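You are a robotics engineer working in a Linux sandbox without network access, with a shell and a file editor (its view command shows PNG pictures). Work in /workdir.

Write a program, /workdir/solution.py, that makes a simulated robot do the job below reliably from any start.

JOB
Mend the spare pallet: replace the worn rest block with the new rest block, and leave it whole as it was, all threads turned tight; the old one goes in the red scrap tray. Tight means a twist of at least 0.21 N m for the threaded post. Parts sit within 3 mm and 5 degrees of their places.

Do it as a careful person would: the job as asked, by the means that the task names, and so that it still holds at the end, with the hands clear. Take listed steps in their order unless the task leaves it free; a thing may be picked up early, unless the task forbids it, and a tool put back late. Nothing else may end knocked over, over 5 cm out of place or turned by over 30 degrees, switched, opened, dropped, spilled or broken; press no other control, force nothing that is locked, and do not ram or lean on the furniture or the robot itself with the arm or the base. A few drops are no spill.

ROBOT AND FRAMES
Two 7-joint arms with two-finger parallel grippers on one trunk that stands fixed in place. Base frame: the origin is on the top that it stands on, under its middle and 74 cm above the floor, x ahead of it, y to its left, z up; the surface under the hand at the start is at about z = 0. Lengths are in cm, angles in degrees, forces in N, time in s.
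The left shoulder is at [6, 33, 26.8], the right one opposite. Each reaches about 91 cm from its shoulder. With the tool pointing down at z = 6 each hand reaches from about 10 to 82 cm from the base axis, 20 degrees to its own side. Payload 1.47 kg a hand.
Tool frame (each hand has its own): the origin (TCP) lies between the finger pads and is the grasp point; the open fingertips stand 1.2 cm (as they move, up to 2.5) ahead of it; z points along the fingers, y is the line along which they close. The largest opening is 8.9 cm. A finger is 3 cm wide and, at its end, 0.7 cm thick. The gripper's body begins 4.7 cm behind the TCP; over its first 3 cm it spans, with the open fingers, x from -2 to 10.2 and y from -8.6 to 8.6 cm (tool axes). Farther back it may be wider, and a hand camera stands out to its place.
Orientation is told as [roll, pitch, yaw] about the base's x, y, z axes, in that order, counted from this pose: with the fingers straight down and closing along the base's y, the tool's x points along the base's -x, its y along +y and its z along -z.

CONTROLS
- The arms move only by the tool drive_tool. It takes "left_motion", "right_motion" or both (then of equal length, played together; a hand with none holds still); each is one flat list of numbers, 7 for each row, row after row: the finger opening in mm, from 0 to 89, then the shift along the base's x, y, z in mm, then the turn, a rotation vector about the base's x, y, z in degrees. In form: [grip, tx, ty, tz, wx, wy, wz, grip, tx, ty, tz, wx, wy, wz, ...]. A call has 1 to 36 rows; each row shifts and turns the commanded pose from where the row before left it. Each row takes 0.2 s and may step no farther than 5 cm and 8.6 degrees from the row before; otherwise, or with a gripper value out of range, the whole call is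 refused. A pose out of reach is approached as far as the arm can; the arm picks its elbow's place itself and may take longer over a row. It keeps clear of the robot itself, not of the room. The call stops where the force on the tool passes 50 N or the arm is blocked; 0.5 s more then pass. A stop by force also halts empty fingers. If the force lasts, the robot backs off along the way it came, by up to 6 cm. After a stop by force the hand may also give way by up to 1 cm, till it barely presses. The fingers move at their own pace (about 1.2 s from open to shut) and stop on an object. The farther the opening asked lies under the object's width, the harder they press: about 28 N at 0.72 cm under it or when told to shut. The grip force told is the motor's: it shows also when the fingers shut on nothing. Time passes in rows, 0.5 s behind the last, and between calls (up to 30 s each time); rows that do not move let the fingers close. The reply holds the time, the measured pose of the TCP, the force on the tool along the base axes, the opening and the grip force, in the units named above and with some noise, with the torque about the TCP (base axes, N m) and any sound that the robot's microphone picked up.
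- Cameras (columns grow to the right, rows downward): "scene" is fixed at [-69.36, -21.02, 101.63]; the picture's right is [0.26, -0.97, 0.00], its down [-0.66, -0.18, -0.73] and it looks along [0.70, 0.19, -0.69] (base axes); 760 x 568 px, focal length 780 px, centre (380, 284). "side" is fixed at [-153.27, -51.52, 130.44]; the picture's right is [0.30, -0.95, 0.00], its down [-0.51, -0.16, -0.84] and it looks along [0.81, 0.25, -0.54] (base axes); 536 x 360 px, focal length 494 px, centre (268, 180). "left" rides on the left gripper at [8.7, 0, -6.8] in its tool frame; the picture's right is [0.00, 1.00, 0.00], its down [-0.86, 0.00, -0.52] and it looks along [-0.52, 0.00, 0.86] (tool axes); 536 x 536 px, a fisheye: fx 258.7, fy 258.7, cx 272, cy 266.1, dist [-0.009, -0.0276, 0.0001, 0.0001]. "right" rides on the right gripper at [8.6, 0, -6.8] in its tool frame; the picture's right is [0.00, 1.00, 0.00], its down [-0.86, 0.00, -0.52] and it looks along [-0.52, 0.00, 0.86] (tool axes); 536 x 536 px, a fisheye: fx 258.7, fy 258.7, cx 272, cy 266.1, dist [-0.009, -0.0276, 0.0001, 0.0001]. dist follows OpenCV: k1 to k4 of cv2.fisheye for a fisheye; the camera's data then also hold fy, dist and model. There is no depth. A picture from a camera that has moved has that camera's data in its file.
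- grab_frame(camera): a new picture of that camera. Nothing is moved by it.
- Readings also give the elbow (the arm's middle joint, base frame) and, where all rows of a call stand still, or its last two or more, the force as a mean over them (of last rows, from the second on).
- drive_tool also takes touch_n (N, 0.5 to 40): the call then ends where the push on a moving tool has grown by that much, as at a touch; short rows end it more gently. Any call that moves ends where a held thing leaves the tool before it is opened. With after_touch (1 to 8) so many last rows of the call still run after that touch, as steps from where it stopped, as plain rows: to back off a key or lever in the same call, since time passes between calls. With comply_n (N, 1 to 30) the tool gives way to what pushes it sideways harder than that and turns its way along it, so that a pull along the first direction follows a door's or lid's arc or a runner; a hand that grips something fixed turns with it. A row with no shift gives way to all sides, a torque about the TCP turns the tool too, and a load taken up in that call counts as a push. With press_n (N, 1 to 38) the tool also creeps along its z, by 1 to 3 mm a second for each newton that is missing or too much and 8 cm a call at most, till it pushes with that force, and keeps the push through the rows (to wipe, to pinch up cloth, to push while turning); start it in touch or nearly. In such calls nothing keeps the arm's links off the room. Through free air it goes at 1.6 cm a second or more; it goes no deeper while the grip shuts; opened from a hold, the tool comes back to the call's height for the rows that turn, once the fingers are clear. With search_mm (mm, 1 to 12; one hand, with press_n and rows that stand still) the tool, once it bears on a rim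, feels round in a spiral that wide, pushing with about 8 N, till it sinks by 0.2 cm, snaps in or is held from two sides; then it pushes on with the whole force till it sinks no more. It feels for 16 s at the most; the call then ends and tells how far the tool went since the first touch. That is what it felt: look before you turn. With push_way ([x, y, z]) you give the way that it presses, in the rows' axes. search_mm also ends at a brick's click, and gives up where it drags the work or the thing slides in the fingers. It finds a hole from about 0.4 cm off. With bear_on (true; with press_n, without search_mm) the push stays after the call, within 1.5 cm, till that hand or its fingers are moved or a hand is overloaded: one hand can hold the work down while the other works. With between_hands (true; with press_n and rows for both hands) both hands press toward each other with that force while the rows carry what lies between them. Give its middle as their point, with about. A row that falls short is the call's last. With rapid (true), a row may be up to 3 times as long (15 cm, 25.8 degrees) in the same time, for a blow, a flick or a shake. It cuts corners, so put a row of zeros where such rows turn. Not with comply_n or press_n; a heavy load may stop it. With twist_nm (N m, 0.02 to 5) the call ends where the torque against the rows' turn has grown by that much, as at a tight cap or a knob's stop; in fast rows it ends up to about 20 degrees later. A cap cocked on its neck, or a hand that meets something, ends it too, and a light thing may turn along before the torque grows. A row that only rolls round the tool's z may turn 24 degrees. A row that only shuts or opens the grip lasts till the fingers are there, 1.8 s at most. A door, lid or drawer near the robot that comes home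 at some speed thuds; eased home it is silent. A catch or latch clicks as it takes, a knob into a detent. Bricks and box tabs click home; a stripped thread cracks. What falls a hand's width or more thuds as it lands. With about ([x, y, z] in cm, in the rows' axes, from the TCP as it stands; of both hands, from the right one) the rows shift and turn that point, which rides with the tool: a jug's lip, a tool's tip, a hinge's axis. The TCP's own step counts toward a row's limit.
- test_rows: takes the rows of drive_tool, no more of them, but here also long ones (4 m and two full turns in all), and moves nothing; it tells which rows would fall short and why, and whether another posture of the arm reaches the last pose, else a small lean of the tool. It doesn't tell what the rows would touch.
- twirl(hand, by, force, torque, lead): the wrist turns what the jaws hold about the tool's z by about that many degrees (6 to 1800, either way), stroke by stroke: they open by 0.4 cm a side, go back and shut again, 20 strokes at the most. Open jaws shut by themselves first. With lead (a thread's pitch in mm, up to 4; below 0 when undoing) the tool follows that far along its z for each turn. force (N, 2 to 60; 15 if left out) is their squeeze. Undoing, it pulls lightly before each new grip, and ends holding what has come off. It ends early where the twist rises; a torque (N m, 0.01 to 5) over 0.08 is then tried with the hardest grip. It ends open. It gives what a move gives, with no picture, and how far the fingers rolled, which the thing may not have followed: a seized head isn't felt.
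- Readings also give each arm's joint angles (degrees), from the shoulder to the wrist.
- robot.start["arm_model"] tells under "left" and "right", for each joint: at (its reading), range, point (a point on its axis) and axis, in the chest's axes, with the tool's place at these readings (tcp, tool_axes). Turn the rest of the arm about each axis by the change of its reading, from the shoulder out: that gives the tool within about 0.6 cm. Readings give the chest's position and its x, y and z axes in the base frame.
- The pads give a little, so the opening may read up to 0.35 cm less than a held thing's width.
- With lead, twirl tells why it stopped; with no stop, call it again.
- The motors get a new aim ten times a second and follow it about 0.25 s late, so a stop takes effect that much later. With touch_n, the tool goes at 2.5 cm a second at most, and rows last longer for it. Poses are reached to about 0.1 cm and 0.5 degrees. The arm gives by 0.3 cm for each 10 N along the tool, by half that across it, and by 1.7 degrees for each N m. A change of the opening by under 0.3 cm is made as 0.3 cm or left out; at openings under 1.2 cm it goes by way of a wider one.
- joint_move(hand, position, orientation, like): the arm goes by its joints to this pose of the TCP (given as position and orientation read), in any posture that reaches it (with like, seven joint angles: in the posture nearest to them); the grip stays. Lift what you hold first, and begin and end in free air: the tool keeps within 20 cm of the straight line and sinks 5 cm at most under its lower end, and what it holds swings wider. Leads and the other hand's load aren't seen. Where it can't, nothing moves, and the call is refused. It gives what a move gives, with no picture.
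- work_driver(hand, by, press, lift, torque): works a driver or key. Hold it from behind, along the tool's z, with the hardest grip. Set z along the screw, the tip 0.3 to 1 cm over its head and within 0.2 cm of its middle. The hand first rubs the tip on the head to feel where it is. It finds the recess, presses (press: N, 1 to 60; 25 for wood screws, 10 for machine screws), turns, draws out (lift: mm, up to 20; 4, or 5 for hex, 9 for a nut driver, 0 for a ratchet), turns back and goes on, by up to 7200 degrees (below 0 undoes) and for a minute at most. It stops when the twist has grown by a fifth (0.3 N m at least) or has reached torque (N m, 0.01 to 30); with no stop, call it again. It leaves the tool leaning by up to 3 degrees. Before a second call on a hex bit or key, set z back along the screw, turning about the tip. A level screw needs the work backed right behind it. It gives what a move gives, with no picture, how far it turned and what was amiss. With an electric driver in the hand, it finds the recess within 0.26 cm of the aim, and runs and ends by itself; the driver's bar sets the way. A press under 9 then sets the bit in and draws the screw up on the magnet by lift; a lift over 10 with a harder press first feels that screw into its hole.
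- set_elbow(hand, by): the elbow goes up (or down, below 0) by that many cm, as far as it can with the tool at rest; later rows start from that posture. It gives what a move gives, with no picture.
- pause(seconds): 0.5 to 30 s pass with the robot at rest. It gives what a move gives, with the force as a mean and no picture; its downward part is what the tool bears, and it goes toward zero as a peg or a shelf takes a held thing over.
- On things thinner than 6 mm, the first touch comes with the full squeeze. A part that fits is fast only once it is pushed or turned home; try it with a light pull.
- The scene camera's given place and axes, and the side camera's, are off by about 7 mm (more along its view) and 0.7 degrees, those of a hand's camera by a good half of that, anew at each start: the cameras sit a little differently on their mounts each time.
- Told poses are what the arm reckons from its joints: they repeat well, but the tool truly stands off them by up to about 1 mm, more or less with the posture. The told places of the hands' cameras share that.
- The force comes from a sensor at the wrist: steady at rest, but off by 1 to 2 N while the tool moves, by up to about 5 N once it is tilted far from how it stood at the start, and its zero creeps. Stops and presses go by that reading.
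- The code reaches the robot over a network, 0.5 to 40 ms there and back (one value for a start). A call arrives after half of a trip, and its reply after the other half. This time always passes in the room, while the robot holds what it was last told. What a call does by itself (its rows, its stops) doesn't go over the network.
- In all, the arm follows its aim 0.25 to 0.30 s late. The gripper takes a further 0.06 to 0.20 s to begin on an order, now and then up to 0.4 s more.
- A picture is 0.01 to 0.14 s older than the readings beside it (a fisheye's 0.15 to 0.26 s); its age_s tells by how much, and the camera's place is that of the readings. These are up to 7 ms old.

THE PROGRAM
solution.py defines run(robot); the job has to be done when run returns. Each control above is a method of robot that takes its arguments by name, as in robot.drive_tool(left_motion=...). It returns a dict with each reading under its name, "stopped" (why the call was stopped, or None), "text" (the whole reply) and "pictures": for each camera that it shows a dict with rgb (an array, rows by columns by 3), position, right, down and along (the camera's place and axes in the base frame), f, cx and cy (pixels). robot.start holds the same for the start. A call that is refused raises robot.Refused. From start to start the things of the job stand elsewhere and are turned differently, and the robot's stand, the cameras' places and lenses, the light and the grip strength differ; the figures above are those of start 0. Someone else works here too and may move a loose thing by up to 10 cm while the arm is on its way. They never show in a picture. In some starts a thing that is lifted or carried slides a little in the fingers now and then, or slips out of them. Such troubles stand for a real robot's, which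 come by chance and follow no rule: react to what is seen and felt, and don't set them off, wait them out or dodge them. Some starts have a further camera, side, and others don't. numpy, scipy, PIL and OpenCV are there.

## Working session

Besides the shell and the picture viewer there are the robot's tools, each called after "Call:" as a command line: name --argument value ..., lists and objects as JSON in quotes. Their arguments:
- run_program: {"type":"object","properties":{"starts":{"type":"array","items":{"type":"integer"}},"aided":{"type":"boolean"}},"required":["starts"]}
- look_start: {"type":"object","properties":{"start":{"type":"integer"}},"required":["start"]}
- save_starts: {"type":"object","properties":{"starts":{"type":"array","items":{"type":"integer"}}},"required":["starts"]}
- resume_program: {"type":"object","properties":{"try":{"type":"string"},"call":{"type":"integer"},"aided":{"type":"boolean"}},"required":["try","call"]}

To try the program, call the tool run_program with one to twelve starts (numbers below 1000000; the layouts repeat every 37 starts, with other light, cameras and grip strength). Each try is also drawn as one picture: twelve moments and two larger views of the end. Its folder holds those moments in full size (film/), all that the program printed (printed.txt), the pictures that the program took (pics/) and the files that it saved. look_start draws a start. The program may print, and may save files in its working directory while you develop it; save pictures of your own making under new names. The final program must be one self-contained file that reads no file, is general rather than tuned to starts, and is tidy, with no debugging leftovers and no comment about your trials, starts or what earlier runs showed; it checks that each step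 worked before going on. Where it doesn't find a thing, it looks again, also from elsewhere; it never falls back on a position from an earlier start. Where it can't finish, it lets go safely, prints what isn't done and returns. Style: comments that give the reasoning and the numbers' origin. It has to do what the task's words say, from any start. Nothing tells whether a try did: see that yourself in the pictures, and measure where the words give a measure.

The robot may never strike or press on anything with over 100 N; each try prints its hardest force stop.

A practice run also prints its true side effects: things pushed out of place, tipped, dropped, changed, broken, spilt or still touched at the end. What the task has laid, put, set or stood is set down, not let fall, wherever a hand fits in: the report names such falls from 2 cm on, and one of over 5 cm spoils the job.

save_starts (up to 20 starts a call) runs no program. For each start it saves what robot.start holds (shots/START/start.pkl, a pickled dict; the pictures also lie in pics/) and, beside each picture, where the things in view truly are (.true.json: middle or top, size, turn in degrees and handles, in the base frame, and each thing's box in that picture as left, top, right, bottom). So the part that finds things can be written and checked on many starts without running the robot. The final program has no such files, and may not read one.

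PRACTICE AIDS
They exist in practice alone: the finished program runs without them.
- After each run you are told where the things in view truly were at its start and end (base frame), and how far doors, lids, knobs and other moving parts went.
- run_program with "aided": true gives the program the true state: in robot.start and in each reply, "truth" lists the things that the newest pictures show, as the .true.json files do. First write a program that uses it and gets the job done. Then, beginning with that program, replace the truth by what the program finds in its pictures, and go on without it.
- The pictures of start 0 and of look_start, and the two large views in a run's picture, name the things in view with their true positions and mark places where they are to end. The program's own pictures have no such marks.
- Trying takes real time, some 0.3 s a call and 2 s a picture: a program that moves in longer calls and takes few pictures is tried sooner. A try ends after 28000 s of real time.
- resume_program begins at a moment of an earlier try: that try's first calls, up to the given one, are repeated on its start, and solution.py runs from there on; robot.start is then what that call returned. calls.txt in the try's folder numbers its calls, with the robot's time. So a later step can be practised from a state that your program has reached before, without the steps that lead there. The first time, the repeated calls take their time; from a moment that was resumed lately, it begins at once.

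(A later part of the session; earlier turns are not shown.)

```bash
cd /workdir; cat src/e_job.py | sed -n 1,520p
```

```text
# ---------------------------------------------------------------- the job

STROKE = 260            # degrees of one stroke of the wrist
LEAD = 0.125 * STROKE / 360     # how far a post goes in a stroke, at 1.25 mm pitch
TIGHT = 0.21            # N m, as asked
FIRM = 0.38             # N m, what is aimed for, to have a margin
# Heights over the deck of each part's underside: where it belongs, and where it
# would stand on the tops of dowels, block or studs instead of going over them.
HOME = {BLOCK: 0.0, KEEPER: 1.2, POST: 2.2}
RIM = {BLOCK: 1.0, KEEPER: 6.6, POST: 3.6}
THREAD = 0.56           # a post not yet screwed in stands that much higher


class Part:
    def __init__(self, name, shape, pose, along=0.0):
        self.name, self.shape, self.pose = name, shape, pose
        self.home = frame([along, 0, HOME.get(shape, 0)])     # in the pallet's frame
        self.lost = False     # whether it must be searched for
        self.grip = self.in_hand = None       # while it is held: how, and its pose in the tool's frame

    @property
    def middle(self):
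        return placed(self.pose, self.shape.middle)

    @property
    def lying(self):
        return tilt(self.pose) > 40

    def boxes(self):
        if self.shape is TRAY:        # its floor, and walls of under 1 cm
            length, width, height = TRAY.size
            return [(self.pose, (length, width, FLOOR))] + [
                (self.pose @ frame(place * side), size) for side in (-1, 1)
                for place, size in ((X * (length - 1) / 2, (1, width, height)),
                                    (Y * (width - 1) / 2, (length, 1, height)))]
        return [(self.pose @ frame(UP * piece[:, 2].min()), np.ptp(piece, axis=0)) for piece in self.shape.pieces]


class Grip:
    """A way to hold a part: the tool's pose in the part's frame. The fingers close
    along the given bearing, lean about that line, and may be shifted along the part."""

    def __init__(self, shape, closing=90, lean=0, along=0):
        from_below = abs(lean) > 90           # a block on its head is taken by its flange
        self.width = 3.0 if shape is POST else np.ptp(shape.pieces[0 if from_below else -1] @ heading(closing))
        self.opening = self.width + (2.2 if abs(lean) < 40 else 1.4)      # what has fallen lies near things
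        # The pads take a post by its top 4.5 cm (more when it has to be stood up),
        # the block by its body, and the keeper just down to its underside. They
        # still hold when they go less deep by the slack.
        height, self.slack = {POST: (11.7 - abs(lean) / 25, 2.0), BLOCK: (5.1 - abs(lean) / 50, 2.3),
                              KEEPER: (2.15, 0.45)}[shape]
        if from_below:
            height, self.slack = 0.8, 1.0
        place = UP * height + along * (UP if shape is POST else X)
        self.tool = frame(place, turn(UP, closing - 90) @ turn(Y, lean) @ DOWN)
        self.cost = abs(along) + (3 if shape is BLOCK and self.width > 4 else 0)

    def keep_off(self, room, pose):
        """Back out until the tips clear what lies under them. Tells whether they do."""
        tips = box_points((-1.5, 1.5), (self.opening / 2, self.opening / 2 + 0.8), [fingertip(self.width)] * 2)
        tool = pose @ self.tool
        back = (room.rise(placed(tool, np.vstack([tips, tips * [1, -1, 1]])), 0) + 0.15) / max(-tool[2, 2], 0.3)
        self.tool = self.tool @ frame(-UP * np.clip(back, 0, self.slack))
        self.cost += 2 * max(back, 0)
        return back < self.slack + 0.3        # the arm gives by that much at 10 N


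class Job:
    def __init__(self, robot):
        self.robot = robot
        self.arm, self.idle = Arm(robot, "left"), Arm(robot, "right")
        self.pallet = None
        self.mount = np.zeros(6)      # the hand camera's error
        self.parts = []
        self.reserved = None          # where the keeper plate is to be put aside
        self.bare = False             # where the table is free
        self.leaflet = []             # boxes that cover the leaflet
        self.other = 0                # heights of whatever else is on the table
        self.step = None              # what is being done

    # ------------------------------------------------------------ looking

    def look(self):
        """A picture from the hand, which must have come to rest."""
        picture = self.robot.grab_frame(camera=self.arm.side)["pictures"][self.arm.side]
        return View(picture, self.mount, self.arm.pose, self.arm.read("gripper_width"))

    def look_round(self, point, height, twists=(-110, 0, 110)):
        """Views from all sides of a point: the camera circles it as the hand turns.
        Where the hand has no room, it looks from farther out in front of the arm."""
        self.arm.unwind()
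        out = (point - self.arm.shoulder) * [1, 1, 0]
        point = self.arm.shoulder + unit(out) * np.clip(norm(out), 22, 62) + UP * height
        aside = unit((self.arm.shoulder + X * 30 - point) * [1, 1, 0])
        room, views = self.room(), []
        for twist in sorted(twists, reverse=bool(self.arm.polar(self.arm.aim)[3] > 0)):
            for distance in (0, 6, 12, 18):
                pose = self.arm.upright(point + aside * distance, twist)
                rise = max(room.rise(placed(pose, hand_points(self.arm.opening)), 3.5) + 2, 0)
                route = self.find_route(shifted(pose, UP * rise)) if rise < 14 else None
                if route:
                    self.arm.follow(route, 4)
                    views.append(self.look())
                    break
        return views or [self.look()]

    def pallet_boxes(self):
        """Deck, studs, dowels, and the brass bar with its pins."""
        boxes = [(PALLET_MIDDLE - UP * DECK, (30, 18.5, DECK)), (0 * X, (4.6, 0.6, 1.0)), (BAR, BAR_SIZE)]
        for side in (-1, 1):
            boxes += [(X * 6 * side, (0.8, 0.8, 3.6)), (BAR + X * 6.5 * side, (0.8, 0.8, 3.2))]
        return [(self.pallet @ frame(place), size) for place, size in boxes]

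    def boxes(self, without=None):
        boxes = ROBOT_BOXES + self.leaflet + [(frame(self.idle.aim[:3, 3] - UP * 3), (14, 17, 30))]
        if self.pallet is not None:
            boxes += self.pallet_boxes()
        for part in self.parts:
            if part is not without and part.in_hand is None:
                boxes = boxes + part.boxes()
        return boxes

    def room(self, without=None):
        return Room(self.boxes(without), self.other)

    def screened(self, views, part):
        """The views, told what may hide the part: the other parts on the pallet."""
        for view in views:
            view.screens = [box for other in self.parts for box in other.boxes()
                            if other is not part and other.in_hand is None and self.on_pallet(other)]
        return views

    def use(self, side):
        """Work with one arm, and keep the other one aside."""
        if self.arm.side != side:
            self.arm, self.idle = self.idle, self.arm
        self.idle.park()
        self.arm.rise()
        self.arm.open(8.9)
        # At rest a hand is twisted by about half a turn, and only joint 7 tells which
        # way round. The right arm is the left one's mirror image.
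        twist = self.arm.read("joint angles")[6] * (1 if side == "left" else -1)
        self.arm.play(self.arm.roll(-0.4 * twist))

    def survey(self):
        """Find all things, and learn how the hand's camera sits."""
        self.parts = []
        hands = {side: Arm(self.robot, side) for side in ("left", "right")}       # as they stood at the start
        views = [View(picture, tool=hands[name].pose, opening=hands[name].opening) if name in hands else View(picture)
                 for name, picture in self.robot.start["pictures"].items()]
        for side, way in ((None, 0), ("left", -40), ("right", 40)):
            if side:          # the first pictures did not do: look from over the middle
                self.use(side)
                views = self.look_round(self.arm.shoulder + heading(way) * 26, 36)
            seat = guess_seat(views)
            if seat is None:
                continue
            self.use("left" if seat[1] > 0 else "right")
            views = self.look_round(seat, 29, (-120, -60, 0, 60, 120))
            seat = guess_seat(views)
            pallet = None if seat is None else search_pallet(views, seat)
            self.pallet = None if pallet is None else fit_pallet(pallet, views, self.mount)
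            if self.pallet is not None:
                break
        else:
            raise GiveUp("the pallet is nowhere to be seen")

        self.posts = [Part("post", POST, None, along) for along in STUDS]
        self.keeper, self.worn = Part("keeper plate", KEEPER, None), Part("worn block", BLOCK, None)
        self.parts = self.posts + [self.keeper, self.worn]
        for part in self.parts:
            part.pose = self.pallet @ part.home
        self.leaflet = find_leaflet(views, self.pallet)
        self.new, self.tray = Part("new block", BLOCK, None), Part("scrap tray", TRAY, None)
        for part in (self.tray, self.new):
            self.discover(part, views, self.pallet[:3, 3])
            self.parts.append(part)
        self.chart(views)

    def chart(self, views):
        """Note where the table is bare. What covers it besides the known things is
        taken to be as high as the post stand."""
        self.bare = self.bare | bare_table(views, self.pallet)
        known = ndimage.distance_transform_edt(Room(self.boxes()).heights == 0) * Room.STEP
        self.other = 3.0 * ~self.bare * ((known > 1.5) | (self.other > 0))

    def discover(self, part, views, centre):
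        """Search the whole table for a part, from more places if need be."""
        for way in (None, 60, -60, 0, 120, -120):
            if way is not None:
                centre = self.arm.shoulder + heading(way) * 36
                views = self.look_round(centre, 32)
            if self.locate(part, views, centre, 45):
                return
        raise GiveUp(f"the {part.name} is nowhere to be seen")

    def locate(self, part, views, centre, reach):
        """Search the views for a part. Tells whether it was found."""
        # Other things of its colour must not be taken for it: its twin, or the brass bar.
        alike = [box for other in self.parts for box in other.boxes()
                 if other is not part and other.shape is part.shape]
        if part.shape is KEEPER:
            alike.append((self.pallet @ frame(BAR), BAR_SIZE))
        for view, (pose, (length, width, height)) in itertools.product(views, alike):
            view.hide(placed(pose, slab(length + 0.6, width + 0.6, 0.3, np.linspace(0, height + 0.3, 5))))
        taken, likely = self.boxes(part), []
        if part.lost and part is not self.tray:   # it may have dropped home, straight down, or on anything
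            taken = ROBOT_BOXES + self.leaflet + alike
            likely = [self.pallet @ part.home, part.pose, shifted(part.pose, -UP * part.pose[2, 3])]
        pose = search(part.shape, self.screened(views, part), centre, reach, taken, likely)
        if pose is not None:
            if part.lost and pose[:3, 0] @ part.pose[:3, 0] < 0:      # of two like turns, the nearer
                pose = pose @ level([0, 0, 0], 180)
            part.pose, part.lost = pose, False
            self.straighten(part)
        return pose is not None

    def straighten(self, part):
        """Make use of how a part must lie: level ones rest on table or deck."""
        if part.shape in (POST, KEEPER) and tilt(part.pose) > 90:     # both ends look alike
            part.pose = spun(part.pose, turn(part.pose[:3, 1], 180), part.middle)
        if tilt(part.pose) < (5 if part.shape is BLOCK else 3):
            foot = part.pose[:3, 3].copy()
            if np.abs(RESTS - foot[2]).min() < 0.7:
                foot[2] = RESTS[np.argmin(np.abs(RESTS - foot[2]))]
            part.pose = level(foot, bearing(part.pose[:3, 0]))

    def recover(self, part):
        """Find a part that is not where it was."""
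        views = self.look_round(part.middle, 24)
        self.check_pallet(views)
        if not self.locate(part, views, part.middle, 20):
            self.discover(part, self.look_round(part.middle, 34), part.middle)
        self.chart(views)
        if part.shape is POST and part.lying:
            self.find_bore(part)

    def find_bore(self, post):
        """Turn a lying post's frame so that its underside is the end with the dark bore."""
        ends = [post.pose, spun(post.pose, turn(post.pose[:3, 1], 180), post.middle)]
        angles = np.radians(np.arange(0, 360, 30))
        ring = np.c_[np.cos(angles), np.sin(angles), 0 * angles]
        shades = []       # the light in the middle of each end against that round it
        for end in ends:
            view = self.face(end)
            if view is None:
                shades.append(0.85)
                continue
            end = fit(POST, end, [view], FLAT)
            middle, rim = sample(view.tone[..., 2], view.project(placed(end, [0.2 * ring, 0.95 * ring])))
            shades.append(middle.mean() / np.median(rim))
            if shades[-1] < 0.7:
                break
        post.pose = ends[int(np.argmin(shades))]

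    def face(self, end):
        """A view of a lying post's underside from 10 cm before it, or None."""
        room, hand = self.room(), hand_points(self.arm.opening)
        outward = bearing(-end[:3, 2])
        eye = end[:3, 3] * [1, 1, 0] + (heading(outward) + UP) * 10
        poses = [frame(eye - heading(way) * 8.7, turn(UP, way + 180) @ DOWN)      # the camera is 8.7 cm off the TCP
                 for way in outward + np.arange(-90, 91, 30)]
        poses = [shifted(pose, UP * max(room.rise(placed(pose, hand), 2) + 1.5, 0)) for pose in poses]
        for pose in sorted(poses, key=lambda pose: pose[2, 3] + 0.5 * gap(pose, end)):
            route = pose[2, 3] < 26 and abs(self.arm.polar(pose)[3]) <= MAX_TWIST and self.find_route(pose)
            if route:
                self.arm.follow(route, 4)
                return self.look()
        return None

    def check_pallet(self, views):
        """Follow the pallet, and what is on it, if it has been pushed or moved."""
        pallet = fit_pallet(self.pallet, views)
        if pallet is None:
            pallet = search_pallet(views, self.pallet[:3, 3], bearing(self.pallet[:3, 0]))
            pallet = None if pallet is None else fit_pallet(pallet, views)
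        # Smaller differences are within what a single view can tell.
        if pallet is not None and (gap(pallet, self.pallet) > 0.25 or norm(turn_between(pallet, self.pallet)) > 1.2):
            for part in self.parts:
                if part.in_hand is None and self.on_pallet(part):
                    part.pose = pallet @ inverse(self.pallet) @ part.pose
            self.pallet = pallet

    def confirm(self, part, view, window=1.0):
        """Check that a part lies about where it is thought to, and correct that."""
        pose = fit(part.shape, part.pose, self.screened([view], part), FLAT, window)
        # Moved along its length, the keeper still fits on its long sides, but better elsewhere.
        slides = np.arange(-10, 10.1, 0.5)[:, None] * pose[:3, 0] * (part.shape is KEEPER)
        scores = match(part.shape, pose, [view], 4, slides)       # glare can eat 3 pixels of an edge
        if scores[len(slides) // 2] < max(0.5, scores.max() - 0.12):
            part.lost = True
            raise Trouble("it is not where it was")
        moved, part.pose = gap(pose, part.pose), pose
        return moved

    def on_pallet(self, part):
        """Whether a part is at its place, or for a post at least on its stud."""
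        offset = placed(inverse(self.pallet @ part.home), part.pose[:3, 3])
        return (norm(offset[:2]) < 0.5 and -0.5 < offset[2] < (0.8 if part.shape is POST else 0.35)
                and tilt(part.pose) < (3 if offset[2] > 0.35 else 6))

    def in_tray(self, part):
        """Whether a part's middle is well inside the walls, and it is down on the floor."""
        pose = inverse(self.tray.pose) @ part.pose
        return ((np.abs(placed(pose, part.shape.middle)[:2]) < TRAY.size[:2] / 2 - 1.5).all()
                and placed(pose, part.shape.vertices)[:, 2].min() < 1.0)

    # ------------------------------------------------------------ planning

    def spots(self, part, lying=False):
        """Poses on bare table to put a part aside in, each with its cost."""
        taken = Room(self.boxes(part)).heights > 0
        free = ndimage.distance_transform_edt(self.bare & ~taken) * Room.STEP
        points = square(self.pallet[:3, 3], 34, 1.0, [0]).reshape(-1, 3)
        reach = norm(points - self.arm.shoulder)
        cost = 0.3 * norm(points - part.middle * [1, 1, 0]) + 2 * np.maximum(24 - reach, 0) + np.maximum(reach - 55, 0)
        # A standing post is taller than the hand's camera passes when it works
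        # low, and that sweeps 10.4 cm round the TCP.
        posts = [(post.middle, 14 if part.shape is not POST else 9) for post in self.posts
                 if post is not part and not self.on_pallet(post)]
        if part.shape is POST:
            posts += [(self.pallet[:3, 3], 15), (self.new.middle, 15), (self.tray.middle, 15), (self.reserved, 14)]
        for point, distance in posts:
            cost += 2 * np.maximum(distance - norm((points - point)[:, :2]), 0)
        yaws = [0] if part.shape is POST and not lying else np.arange(0, 180, 15)
        way_up = np.eye(4)
        if lying:         # along x, with the same side on top as now; a block on its head goes on its end
            along = turn(UP, -bearing(part.pose[:3, 2])) @ part.pose[:3, :3]
            along = turn(Y, (90 if part.shape is POST else 100) - tilt(part.pose)) @ along
            way_up = resting(part.shape, turn(Y, 100) if tilt(part.pose) > 140 else along)
        half = np.ptp(placed(way_up, part.shape.vertices), axis=0) / 2
        spine = np.linspace(half[1] - half[0], half[0] - half[1], 5)[:, None]
        slack = np.array([Room.at(free, points[:, None] + spine * heading(yaw)).min(1) for yaw in yaws]) - half[1]
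        wanted = 12 if lying else 6       # a leaning hand needs more room
        cost = cost + 1.2 * np.maximum(wanted - slack, 0) + 20 * np.maximum(2 - slack, 0)
        found = []
        for _ in range(5):
            way, index = np.unravel_index(np.argmin(cost), cost.shape)
            found.append((level(points[index], yaws[way]) @ way_up, cost[way, index]))
            cost[:, norm(points - points[index]) < 4] = np.inf
        return found

    def routes(self, room, start, goal, points, loaded):
        """Ways for the hand (with its points) from pose to pose over whatever is
        in between, the lowest and shortest first. They differ in which of swinging,
        reaching out and twisting comes first. A load goes just over things, so that
        it cannot fall far; the empty hand goes higher."""
        first, last = self.arm.polar(start), self.arm.polar(goal)
        # Twisting pushes the elbow out of line, so it should wait till after the upright.
        early_twist = self.arm.passes_upright(start, goal) * min(abs(last[3] - first[3]) / 5, 10)
        found = []
        for way, out, twist in itertools.product((0.5, 0, 1), repeat=3):
            poses = self.arm.swing(first, first + (last - first) * [way, out, 0.5, twist, 0.5, 0.5], last)
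            hands = np.array([placed(pose, points) for pose in poses])
            rises = room.rise(hands, 2)
            beside = rises > 22           # too high to go over, so it has to go close by
            rises = np.where(beside, room.rise(hands, 0), rises) + (1.0 if loaded else 2.5)
            own = np.array([pose[2, 3] for pose in poses])
            heights = own + np.clip(ndimage.maximum_filter1d(rises, 3), 0, 22)
            # No dips between two humps.
            heights = np.minimum(np.maximum.accumulate(heights), np.maximum.accumulate(heights[::-1])[::-1])
            if not loaded:
                away = np.array([min(gap(pose, start), gap(pose, goal)) for pose in poses])
                heights = np.maximum(heights, np.minimum(own + away, 18))
            cost = heights.max() + heights.mean() + 0.2 * len(poses) + 10 * beside.mean() + 100 * (rises.max() > 25)
            cost += early_twist * ((out, twist) != (1, 0))
            found.append((cost, [shifted(pose, UP * rise) for pose, rise in zip(poses, heights - own)] + [goal]))
        return [route for _, route in sorted(found, key=lambda pair: pair[0])]

    def grips(self, part, room):
        """The ways to take hold of a part as it lies."""
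        if part.in_hand is not None:
            part.grip.tool = inverse(part.in_hand)
            return [part.grip]
        if part.shape is POST and self.on_pallet(part):
            return [Grip(POST)]
        closings = {POST: across(part.pose) + np.array([0, 180]) if part.lying else range(0, 360, 30),
                    BLOCK: (90, 270, 0, 180), KEEPER: (90, 270)}[part.shape]
        leans = (125, 140, 155) if tilt(part.pose) > 140 else (45, 60, 75, 90) if part.lying else (0, 12, 24, 36)
        leans = sorted({lean * side for lean in leans for side in (1, -1)}, key=abs)
        shifts = {POST: (0, 2, -2, 4, -4, -6) if part.lying else (0,), BLOCK: (0,), KEEPER: (0, 4.5, -4.5)}[part.shape]
        grips = [Grip(part.shape, *way) for way in itertools.product(closings, leans, shifts)]
        return [grip for grip in grips if grip.keep_off(room, part.pose)]

    def awkward(self, room, tool, opening):
        """A cost for a pose of the hand; from 100 on it will not do."""
        twist, lean = self.arm.polar(tool)[3], 180 - tilt(tool)
        wrist = tool[:3, 3] - 25 * tool[:3, 2]
        own, other = (norm((wrist - arm.shoulder)[:2]) for arm in (self.arm, self.idle))
        # With the wrist near its shoulder the arm is folded up, and the elbow dives
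        # toward the table; the more so as the fingers point outward.
        outward = max(tool[:3, 2] @ unit((tool[:3, 3] - self.arm.shoulder) * [1, 1, 0]), 0)
        folded = max(19 + 18 * outward - own, 0)
        return (room.tightness(placed(tool, hand_points(opening)))
                + 2 * (twist / 90) ** 2 + 0.2 * max(abs(twist) - MAX_TWIST, 0) + 100 * (abs(twist) > MAX_TWIST + 25)
                + 0.1 * lean + 2 * (lean / 45) ** 2 + 0.8 * folded + 100 * (folded > 12) + 0.8 * max(30 - other, 0))

    def turned_goals(self, room, part, goals):
        """The goals, given as (pose, cost), in all turns that serve as well."""
        any_way_round = tilt(goals[0][0]) < 1 if part.shape is POST else part.lying
        found = []
        for (goal, cost), spin in itertools.product(goals, range(0, 360, 30 if any_way_round else 180)):
            goal = spun(goal, turn(UP, spin), placed(goal, part.shape.middle))
            if part is self.keeper and spin and goal[2, 3] > DECK:
                cost += 8         # it fits both ways round, but goes back as it was if it can
            if tilt(goal) > 40:   # what is laid down must then be within the hand's reach from its top
                grips = [Grip(part.shape, across(goal) + way, lean) for way in (0, 180) for lean in (45, -45)]
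                later = min(self.awkward(room, goal @ grip.tool, grip.opening) for grip in grips)
                if later >= 100:
                    continue
                cost += later
            found.append((goal, cost))
        return found

    def choose(self, part, goals):
        """The easiest grip and goal that have room and are in reach, or None."""
        room, options = self.room(part), []
        goals = self.turned_goals(room, part, goals)
        for grip in self.grips(part, room):
            start = part.pose @ grip.tool
            if part.shape is POST and self.on_pallet(part):
                start = self.arm.upright(start[:3, 3])
            cost = grip.cost + self.awkward(room, start, grip.opening)
            for goal, extra in goals if cost < 100 else ():
                end = goal @ grip.tool
                swing = abs(self.arm.polar(end)[3] - self.arm.polar(start)[3])
                ending = self.awkward(room, end, grip.opening)
                if ending < 100:
                    options.append((cost + extra + ending + swing / 60, grip, start, end))
        options.sort(key=lambda option: option[0])
        hand, ways_in, failures = hand_points(self.arm.opening), {}, 0
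        for _, grip, start, end in options:
            if grip not in ways_in:
                routes = self.routes(self.room(), self.arm.aim, start @ frame(-UP * 9), hand, False)
                ways_in[grip] = next((route + [start] for route in routes[:3]
                                      if self.arm.reaches(route + [start])), None)
            if ways_in[grip] is None:
                continue
            load = np.vstack([hand, placed(inverse(grip.tool), shape_points(part.shape))])
            routes = self.routes(room, start, end, load, True)
            way_out = [end @ frame(-UP * 9), shifted(end @ frame(-UP * 9), UP * 8)]
            if any(self.arm.reaches(ways_in[grip], route, way_out) for route in routes[:3]):
                return grip, end @ inverse(grip.tool)
            failures += 1
            if failures > 20:
                break
        return None

    def plan(self, part, goals):
        """A grip and a goal. A part in a corner is first brought into the open, and
        a block on its head is first laid on its end."""
        choice = self.choose(part, goals)
        if choice:
            return choice
        if part.in_hand is None and not self.on_pallet(part):
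            choice = part.shape is not KEEPER and part.lying and self.choose(part, self.spots(part, lying=True))
            if choice:
                self.take(part, choice[0])
                self.set_down(part, choice[1])
            else:
                self.drag(part)
        raise Trouble("the hand could not get round it")

    # ------------------------------------------------------------ handling

    def find_route(self, goal, part=None):
        """The best route to a pose that the arm can follow, or None."""
        points = hand_points(self.arm.opening)
        if part:
            points = np.vstack([points, placed(part.in_hand, shape_points(part.shape))])
        routes = self.routes(self.room(), self.arm.aim, goal, points, bool(part))
        return next((route for route in routes[:12] if self.arm.reaches(route)), None)

    def travel(self, goal, part=None):
        """Go to a pose. A load goes slowly, so that it stays on its feet if it slips."""
        if self.arm.passes_upright(self.arm.aim, goal) and not self.arm.flipped():
            self.arm.raise_elbow(3)
        route = self.find_route(goal, part)
        if not route:
            raise Trouble("the arm finds no way there")
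        self.arm.follow(route, 1.6 if part else 4)

    def approach(self, part, grip, twist=None):
        """Bring the open fingers round a part, checking it from afar and close up."""
        def tool():
            pose = part.pose @ grip.tool
            return pose if twist is None else self.arm.upright(pose[:3, 3], twist)

        def hover():
            return tool() @ frame(-UP * (7 if part.shape is POST else 9))

        self.arm.open(grip.opening)
        self.travel(hover())
        if self.arm.flipped():        # this can only be undone with empty fingers
            self.arm.unwind()
            self.travel(hover())
        view = self.look()
        if self.on_pallet(part):
            self.check_pallet([view])
        if self.on_pallet(part) and part.shape is BLOCK:
            part.pose = self.pallet @ part.home   # the keeper's bed shows it better than its scuffed top
        else:
            self.confirm(part, view)
        self.arm.line(hover() @ frame(UP * 2))
        if self.arm.line(tool(), step=0.5, rest=2, touch_n=5):
            part.lost = True
            raise Trouble("something is in the fingers' way")
        if part.shape is BLOCK and part.lying:
            return            # the fingers and their shadow now hide its outline
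        if self.confirm(part, self.look(), 0.6) > 0.5:
            part.lost = True
            raise Trouble("it has moved")

    def take(self, part, grip):
        """Pick a part up and lift it off whatever it sat on."""
        seated = self.on_pallet(part)
        if seated and part.shape is POST:
            self.unscrew(part, grip)
```

```bash
cd /workdir; cat src/e_job.py | sed -n 520,870p
```

```text
            self.unscrew(part, grip)
        else:
            self.approach(part, grip)
            self.arm.grip(grip.width)
        part.grip, part.in_hand = grip, inverse(self.arm.pose) @ part.pose
        # The pallet weighs about 28 N and is loose: a part that sticks must not lift it.
        rise = DECK + RIM[part.shape] + 0.6 - part.pose[2, 3] if seated else 1.5
        if self.arm.line(shifted(self.arm.aim, UP * rise), step=0.5, touch_n=12):
            part.in_hand, part.lost = None, True
            raise Trouble("it is stuck")

    def sight_load(self, part):
        """See how the part sits in the fingers now: it may have slid or tipped."""
        view, found = self.look(), []
        for slide, free in itertools.product((0, 1.2, 2.4) if part.shape is POST else (0, 1.2), (STANDING, LOOSE)):
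            pose = fit(part.shape, self.arm.pose @ part.in_hand @ frame(-UP * slide), [view], free)
            # The more has changed, the better it has to fit to be believed.
            doubt = 0.05 * bool(slide) + (free is LOOSE) * (0.08 if part.shape is POST else 0.2)
            found.append((match(part.shape, pose, [view], 3) - doubt, pose))
        score, pose = max(found, key=lambda pair: pair[0])
        if score > 0.5:
            part.in_hand = inverse(self.arm.pose) @ pose
        return view

    def release(self, part, height):
        """Open the fingers, draw back, and see that the part stays at that height."""
        pose, part.in_hand = self.arm.pose @ part.in_hand, None
        part.pose = pose if tilt(pose) > 40 else level([*pose[:2, 3], height], bearing(pose[:3, 0]))
        self.arm.open(self.arm.load + 1.4)
        self.arm.line(self.arm.aim @ frame(-UP * 9), step=1.5, rest=2)
        self.confirm(part, self.look())

    def set_down(self, part, goal):
        """Carry the part to the goal and lower it until it stands."""
        self.travel(shifted(goal, UP * 1.5) @ inverse(part.in_hand), part)
        self.sight_load(part)
        self.lower(part, goal)

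    def lower(self, part, goal):
        self.arm.line(shifted(goal, UP * 1.5) @ inverse(part.in_hand), step=1.2)
        if not self.arm.line(shifted(self.arm.aim, -UP * 3), step=0.3, touch_n=3):
            raise Trouble("it does not touch down")
        self.release(part, goal[2, 3])

    def fit_on(self, part, goal):
        """Carry the part over its place on the pallet and lower it home, still held."""
        like = inverse(self.pallet @ part.home) @ goal        # which of its like turns
        bottom = DECK + HOME[part.shape] + (THREAD if part.shape is POST else 0)

        def tool(height):
            pose = self.pallet @ part.home @ level([0, 0, 0], bearing(like[:3, 0]))
            return shifted(pose, UP * (height - pose[2, 3])) @ inverse(part.in_hand)

        def proud():
            return (self.arm.pose @ part.in_hand)[2, 3] - bottom

        rim = DECK + RIM[part.shape]
        self.travel(tool(max(rim + 1.5, 7.5)), part)
        for attempt in range(4):
            self.check_pallet([self.sight_load(part)])
            if part.shape is POST and (tilt(part.in_hand) < 177 or norm(part.in_hand[:2, 3]) > 1):
                raise Trouble("it sits too far askew in the fingers to be turned")
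            self.arm.settle(tool(rim + 0.5), part.in_hand[:3, 3])
            self.arm.line(shifted(self.arm.aim, -UP * (proud() + 0.6)), step=0.3, touch_n=5)
            # The fits leave under 0.1 cm of play. A part that stops on a rim is felt
            # in; one that is home must not be, as the spiral would drag the pallet.
            for _ in range(2):
                if proud() > 0.4:
                    self.arm.rest(press_n=8, search_mm=4, push_way=[0, 0, -1])
            if proud() < 0.4:
                return
            self.arm.line(shifted(self.arm.aim, UP * (max(rim + 1.5, 7.5) - bottom - proud())), step=0.6, rest=2)
        raise Trouble("it does not go home")

    def drag(self, part):
        """Draw a part 3.5 cm away from what it lies against. Fingertips 1.6 cm apart
        ride on a lying post without letting it roll, and fit in the keeper's window."""
        room, opening = self.room(part), 1.6
        points = placed(part.pose, shape_points(part.shape))

        def hindrance(way):       # how far things stand up into its path, or it would fall
            path = points + heading(way) * np.array([1, 2, 3.5])[:, None, None]
            drop = points[:, 2].min() - Room.at(room.heights, path[-1].mean(0))
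            return (np.clip(Room.at(room.padded[1], path) - path[..., 2], 0, 1).mean()
                    + np.clip(Room.at(room.padded[2], path[-1]) - path[-1, :, 2], 0, 1).mean() + 0.1 * max(drop, 0))

        to_open = unit(self.spots(part, part.lying)[0][0][:3, 3] - part.middle)
        pull = heading(min(range(0, 360, 15), key=lambda way: hindrance(way) - 0.02 * heading(way) @ to_open)) * 3.5
        length = bearing(part.pose[:3, 2 if part.lying else 0])
        top = np.r_[part.middle[:2], points[:, 2].max() + fingertip(opening)]
        poses = [frame(top, turn(UP, length + yaw) @ turn(Y, lean) @ DOWN)
                 for yaw in (0, 180) for lean in (0, 20, -20, 35, -35)]
        poses.sort(key=lambda pose: self.awkward(room, pose, opening))
        self.arm.open(opening)
        tool = next((pose for pose in poses if self.find_route(shifted(pose, UP * 4))), poses[0])
        self.travel(shifted(tool, UP * 4))
        part.lost = True
        self.arm.line(shifted(tool, -UP * 3.5), step=0.5, touch_n=4)
        self.arm.line(shifted(self.arm.aim, pull), step=0.3, rest=2, press_n=4, push_way=[0, 0, -1])
        self.arm.line(shifted(self.arm.aim, UP * 5), step=0.6)

    def let_go(self):
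        """After a trouble: set down what is still held, and get the hand clear."""
        for part in self.parts:
            if part.in_hand is not None and self.arm.holds():
                with suppress(Trouble):
                    self.arm.line(shifted(self.arm.aim, UP * 2), step=0.5, rest=2, touch_n=12)
                    self.sight_load(part)
                    part.pose = self.arm.pose @ part.in_hand
                    self.set_down(part, self.plan(part, self.spots(part))[1])
            if part.in_hand is not None and self.arm.holds():
                with suppress(Trouble):       # no way to a better spot: down where it is
                    self.arm.line(shifted(self.arm.aim, -UP * 30), step=0.5, touch_n=3)
            if part.in_hand is not None:
                part.pose, part.in_hand, part.lost = self.arm.pose @ part.in_hand, None, True
        with suppress(Trouble):
            # Empty fingers stay as they are: opening could knock over what fell beside them.
            self.arm.open(self.arm.read("gripper_width") + 1.4 * (self.arm.read("gripper_force") > 5))
            if self.arm.aim[2, 3] < 24:
                self.arm.withdraw()

    # ------------------------------------------------------------ threads

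    def centre_on(self, post, twist):
        """Put the open hand exactly on the axis of a post that is on its stud."""
        point = placed(self.pallet @ post.home, UP * 11.7)
        point[2] = post.pose[2, 3] + 11.7
        self.arm.play(self.arm.roll(twist - self.arm.polar(self.arm.aim)[3]))
        self.arm.settle(self.arm.upright(point, twist), np.zeros(3))

    def regrip(self, twist):
        """Open, turn the wrist back to the twist, and grip the post again.
        Returns the sensor's zeros for lift and torque."""
        self.arm.open(4.2)
        poses = self.arm.roll(twist - self.arm.polar(self.arm.aim)[3])
        self.arm.play(poses + poses[-1:] * 3)
        zeros = self.arm.force()[2], self.arm.read("wrist_torque")[2]
        self.arm.grip(3.0)
        return zeros

    def unscrew(self, post, grip):
        """Turn a post out, and end holding it."""
        self.approach(post, grip, -STROKE / 2)
        post.pose = fit(POST, post.pose, [self.look()], STANDING, 0.6)
        self.centre_on(post, -STROKE / 2)
        # A post that has only been put on its stud jams when it is turned out
        # at once; it comes free after a part turn inward.
        jammed = post.pose[2, 3] > DECK + HOME[POST] + THREAD - 0.15
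        for _ in range(12):
            if jammed:
                self.regrip(0)
                self.arm.play(self.arm.roll(-STROKE / 2, -LEAD / 2), twist_nm=0.2)
            lift, torque = self.regrip(-STROKE / 2)
            # The arm gives by 0.3 cm for 10 N: these rises pull with 4 N while it
            # turns and with 10 N at the end, unless the post has come off.
            stroke = [shifted(pose, UP * 0.12) for pose in [self.arm.aim] + self.arm.roll(STROKE, LEAD)]
            self.arm.play(stroke + [shifted(stroke[-1], UP * 0.18)] * 4)
            if self.arm.force()[2] - lift > -3.8:
                post.pose = shifted(post.pose, UP * (self.arm.pose[2, 3] - 11.7 - post.pose[2, 3]))
                return
            jammed = abs(self.arm.read("wrist_torque")[2] - torque) > 0.18
            self.arm.line(shifted(self.arm.aim, -UP * (0.3 + jammed * LEAD)))
        raise Trouble("it does not come off")

    def run_in(self, post):
        """Put a post on its stud, and turn it in to just short of the keeper plate.
        One post alone would tip the plate over the block's flange, and its far end
        would then keep the other post off its thread."""
        if self.on_pallet(post):
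            self.approach(post, Grip(POST), STROKE / 2)
        else:
            # On the thread's mouth a post can lean far over, so it gets its first
            # stroke before the fingers open.
            goal = self.fetch(post)
            twist = self.arm.polar(goal @ inverse(post.in_hand))[3]
            self.fit_on(post, spun(goal, turn(UP, STROKE / 2 - twist)))
            post.pose, post.in_hand = shifted(self.pallet @ post.home, UP * (THREAD - LEAD)), None
            self.stroke_in()
            self.arm.open(5.2)
        self.centre_on(post, STROKE / 2)
        for _ in range(int((post.pose[2, 3] - DECK - HOME[POST]) / LEAD)):
            self.regrip(STROKE / 2)
            if self.stroke_in():
                break
        if self.leave(post) > THREAD / 2:
            raise Trouble("its thread has not caught")

    def stroke_in(self):
        """Tells whether the post bears on something: running in takes under 0.05 N m."""
        return self.arm.play(self.arm.roll(-STROKE, -LEAD), twist_nm=0.1)

    def leave(self, post):
        """Let go of a post, and see how far it stands over its home."""
        self.arm.open(5.2)
        self.arm.rest(2)
        post.pose = fit(POST, shifted(self.pallet @ post.home, UP * 0.2), [self.look()], STANDING, 0.7)
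        self.arm.line(shifted(self.arm.aim, UP * 8))
        return post.pose[2, 3] - DECK - HOME[POST]

    def creep(self):
        """Turn on in steps of 3 degrees, for as long as the post bears but does not
        hold firmly. Tells the torque that it bore at the end, and the turn."""
        _, zero = self.regrip(60)
        # A hand that pulls sideways makes the torque jump about. Arm and pads
        # give by some 0.03 cm a newton.
        self.arm.line(shifted(self.arm.aim, np.clip(0.03 * self.arm.force(), -0.25, 0.25) * [1, 1, 0]))
        torques = []
        while len(torques) < 40:
            self.arm.play(self.arm.roll(-3) * 3)
            torques.append(self.arm.read("wrist_torque")[2] - zero)
            # One reading can be 0.1 N m off, so a firm stop has to show twice. The
            # fingers slip at 0.35 to 0.55 N m, well before the thread could strip.
            if len(torques) >= 3 and min(torques[-2:]) > FIRM:
                return min(torques[-2:]), 3 * len(torques)
            loose = len(torques) >= 4 and np.median(torques[-4:]) < 0.07
            slipping = np.median([0] * 10 + torques[-20:]) > 1.4 * TIGHT
            if loose or slipping:
                break
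        return np.median(torques[-10:]), 3 * len(torques)

    def tighten(self, post):
        """Turn a post until it holds. Tells how far the hand had to turn."""
        self.approach(post, Grip(POST), 60)
        self.centre_on(post, 60)
        turned = 0
        for _ in range(8):
            torque, degrees = self.creep()
            turned += degrees
            if torque > 1.25 * TIGHT:
                break
            self.regrip(STROKE / 2)
            self.stroke_in()
            turned += STROKE / 2 - self.arm.polar(self.arm.aim)[3]
        if self.leave(post) > 0.25:
            raise Trouble("it is not down on the keeper plate")
        if torque < 1.1 * TIGHT:
            raise Trouble("it does not get tight")
        return turned

    # ------------------------------------------------------------ steps

    def attempt(self, step, action, *parts):
        """Do a step; after a trouble let go, look afresh and try again."""
        self.step = step
        for _ in range(7):
            try:
                self.arm.unwind()
                for thing in self.parts:
                    if thing.lost:
                        self.recover(thing)
                return action(*parts)
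            except Trouble as trouble:
                reason = str(trouble)
                print(f"Trouble to {step}: {reason}.")
                self.let_go()
        raise GiveUp(reason)

    def move_aside(self, part):
        grip, goal = self.plan(part, self.spots(part))
        self.take(part, grip)
        self.set_down(part, goal)

    def stand_up(self, part):
        """A part that is not level sits askew in the fingers, so it is set down first."""
        if tilt(part.pose) > 1 and not self.on_pallet(part):
            self.move_aside(part)
            self.arm.unwind()

    def put_aside(self, part):
        if tilt(part.pose) > 1 or part.pose[2, 3] > 0.3:      # else it stands on the table already
            self.move_aside(part)

    def scrap(self, part):
        if self.in_tray(part):
            return
        self.stand_up(part)
        floor = self.tray.pose @ frame(UP * FLOOR)
        grip, goal = self.plan(part, [(floor @ level([0, 0, 0], yaw), 0) for yaw in range(0, 180, 30)])
        self.take(part, grip)
        # Over the rim's height all the way, since the tray may have been moved.
        self.arm.line(shifted(self.arm.aim, UP * max(6.5 - (self.arm.pose @ part.in_hand)[2, 3], 0)), step=1.2)
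        self.travel(shifted(goal, UP * 6.5) @ inverse(part.in_hand), part)
        before = self.tray.pose
        self.confirm(self.tray, self.look(), 1.5)
        self.lower(part, shifted(goal, (self.tray.pose - before)[:3, 3]))
        if not self.in_tray(part):
            raise Trouble("it is not in the tray")

    def fetch(self, part):
        """Pick a part up for its place on the pallet; tells the pose it is to have."""
        self.stand_up(part)
        grip, goal = self.plan(part, [(self.pallet @ part.home, 0)])
        self.take(part, grip)
        return goal

    def put_on(self, part):
        if not self.on_pallet(part):
            self.fit_on(part, self.fetch(part))
            self.release(part, DECK + HOME[part.shape])
        if not self.on_pallet(part):
            raise Trouble("it is not at its place")

    def inspect(self):
        """A last look from all sides at the pallet, and at the tray."""
        views = self.look_round(self.pallet[:3, 3], 28)
        self.check_pallet(views)
        for part in self.posts + [self.keeper, self.new]:
            # Only the posts show their height well; they are down only if all is.
            part.pose = fit(part.shape, self.pallet @ part.home, self.screened(views, part),
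                            STANDING if part.shape is POST else FLAT)
            if match(part.shape, part.pose, views) < 0.35 or not self.on_pallet(part):
                raise Trouble(f"the {part.name} is not at its place")
        for part in (self.tray, self.worn):
            part.lost = match(part.shape, fit(part.shape, part.pose, views, FLAT), views, 1.5) < 0.3

    def mend(self):
        self.attempt("find the things", self.survey)
        self.reserved = self.spots(self.keeper)[0][0][:3, 3]
        for number, post in enumerate(self.posts, 1):
            self.attempt(f"take post {number} off", self.put_aside, post)
        self.attempt("take the keeper plate off", self.put_aside, self.keeper)
        self.attempt("put the worn block in the tray", self.scrap, self.worn)
        self.attempt("put the new block on", self.put_on, self.new)
        self.attempt("put the keeper plate back", self.put_on, self.keeper)
        for number, post in enumerate(self.posts, 1):
            self.attempt(f"screw post {number} on", self.run_in, post)
        # Tightening one post can ease the other, so they take turns until one
        # holds at once: within the 25 degrees that pads and wrist give.
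        for visit in range(8):
            turned = self.attempt("turn the posts tight", self.tighten, self.posts[(visit + 1) % 2])
            if visit >= 2 and turned < 25:
                break
        self.attempt("check the pallet", self.inspect)
        self.attempt("keep the worn block in the tray", self.scrap, self.worn)


def run(robot):
    job = Job(robot)
    try:
        job.mend()
        print("The pallet is mended.")
    except GiveUp as error:
        with suppress(Trouble):
            job.arm.rise()
        print(f"Not done: {job.step}, and all after it ({error}).")
```

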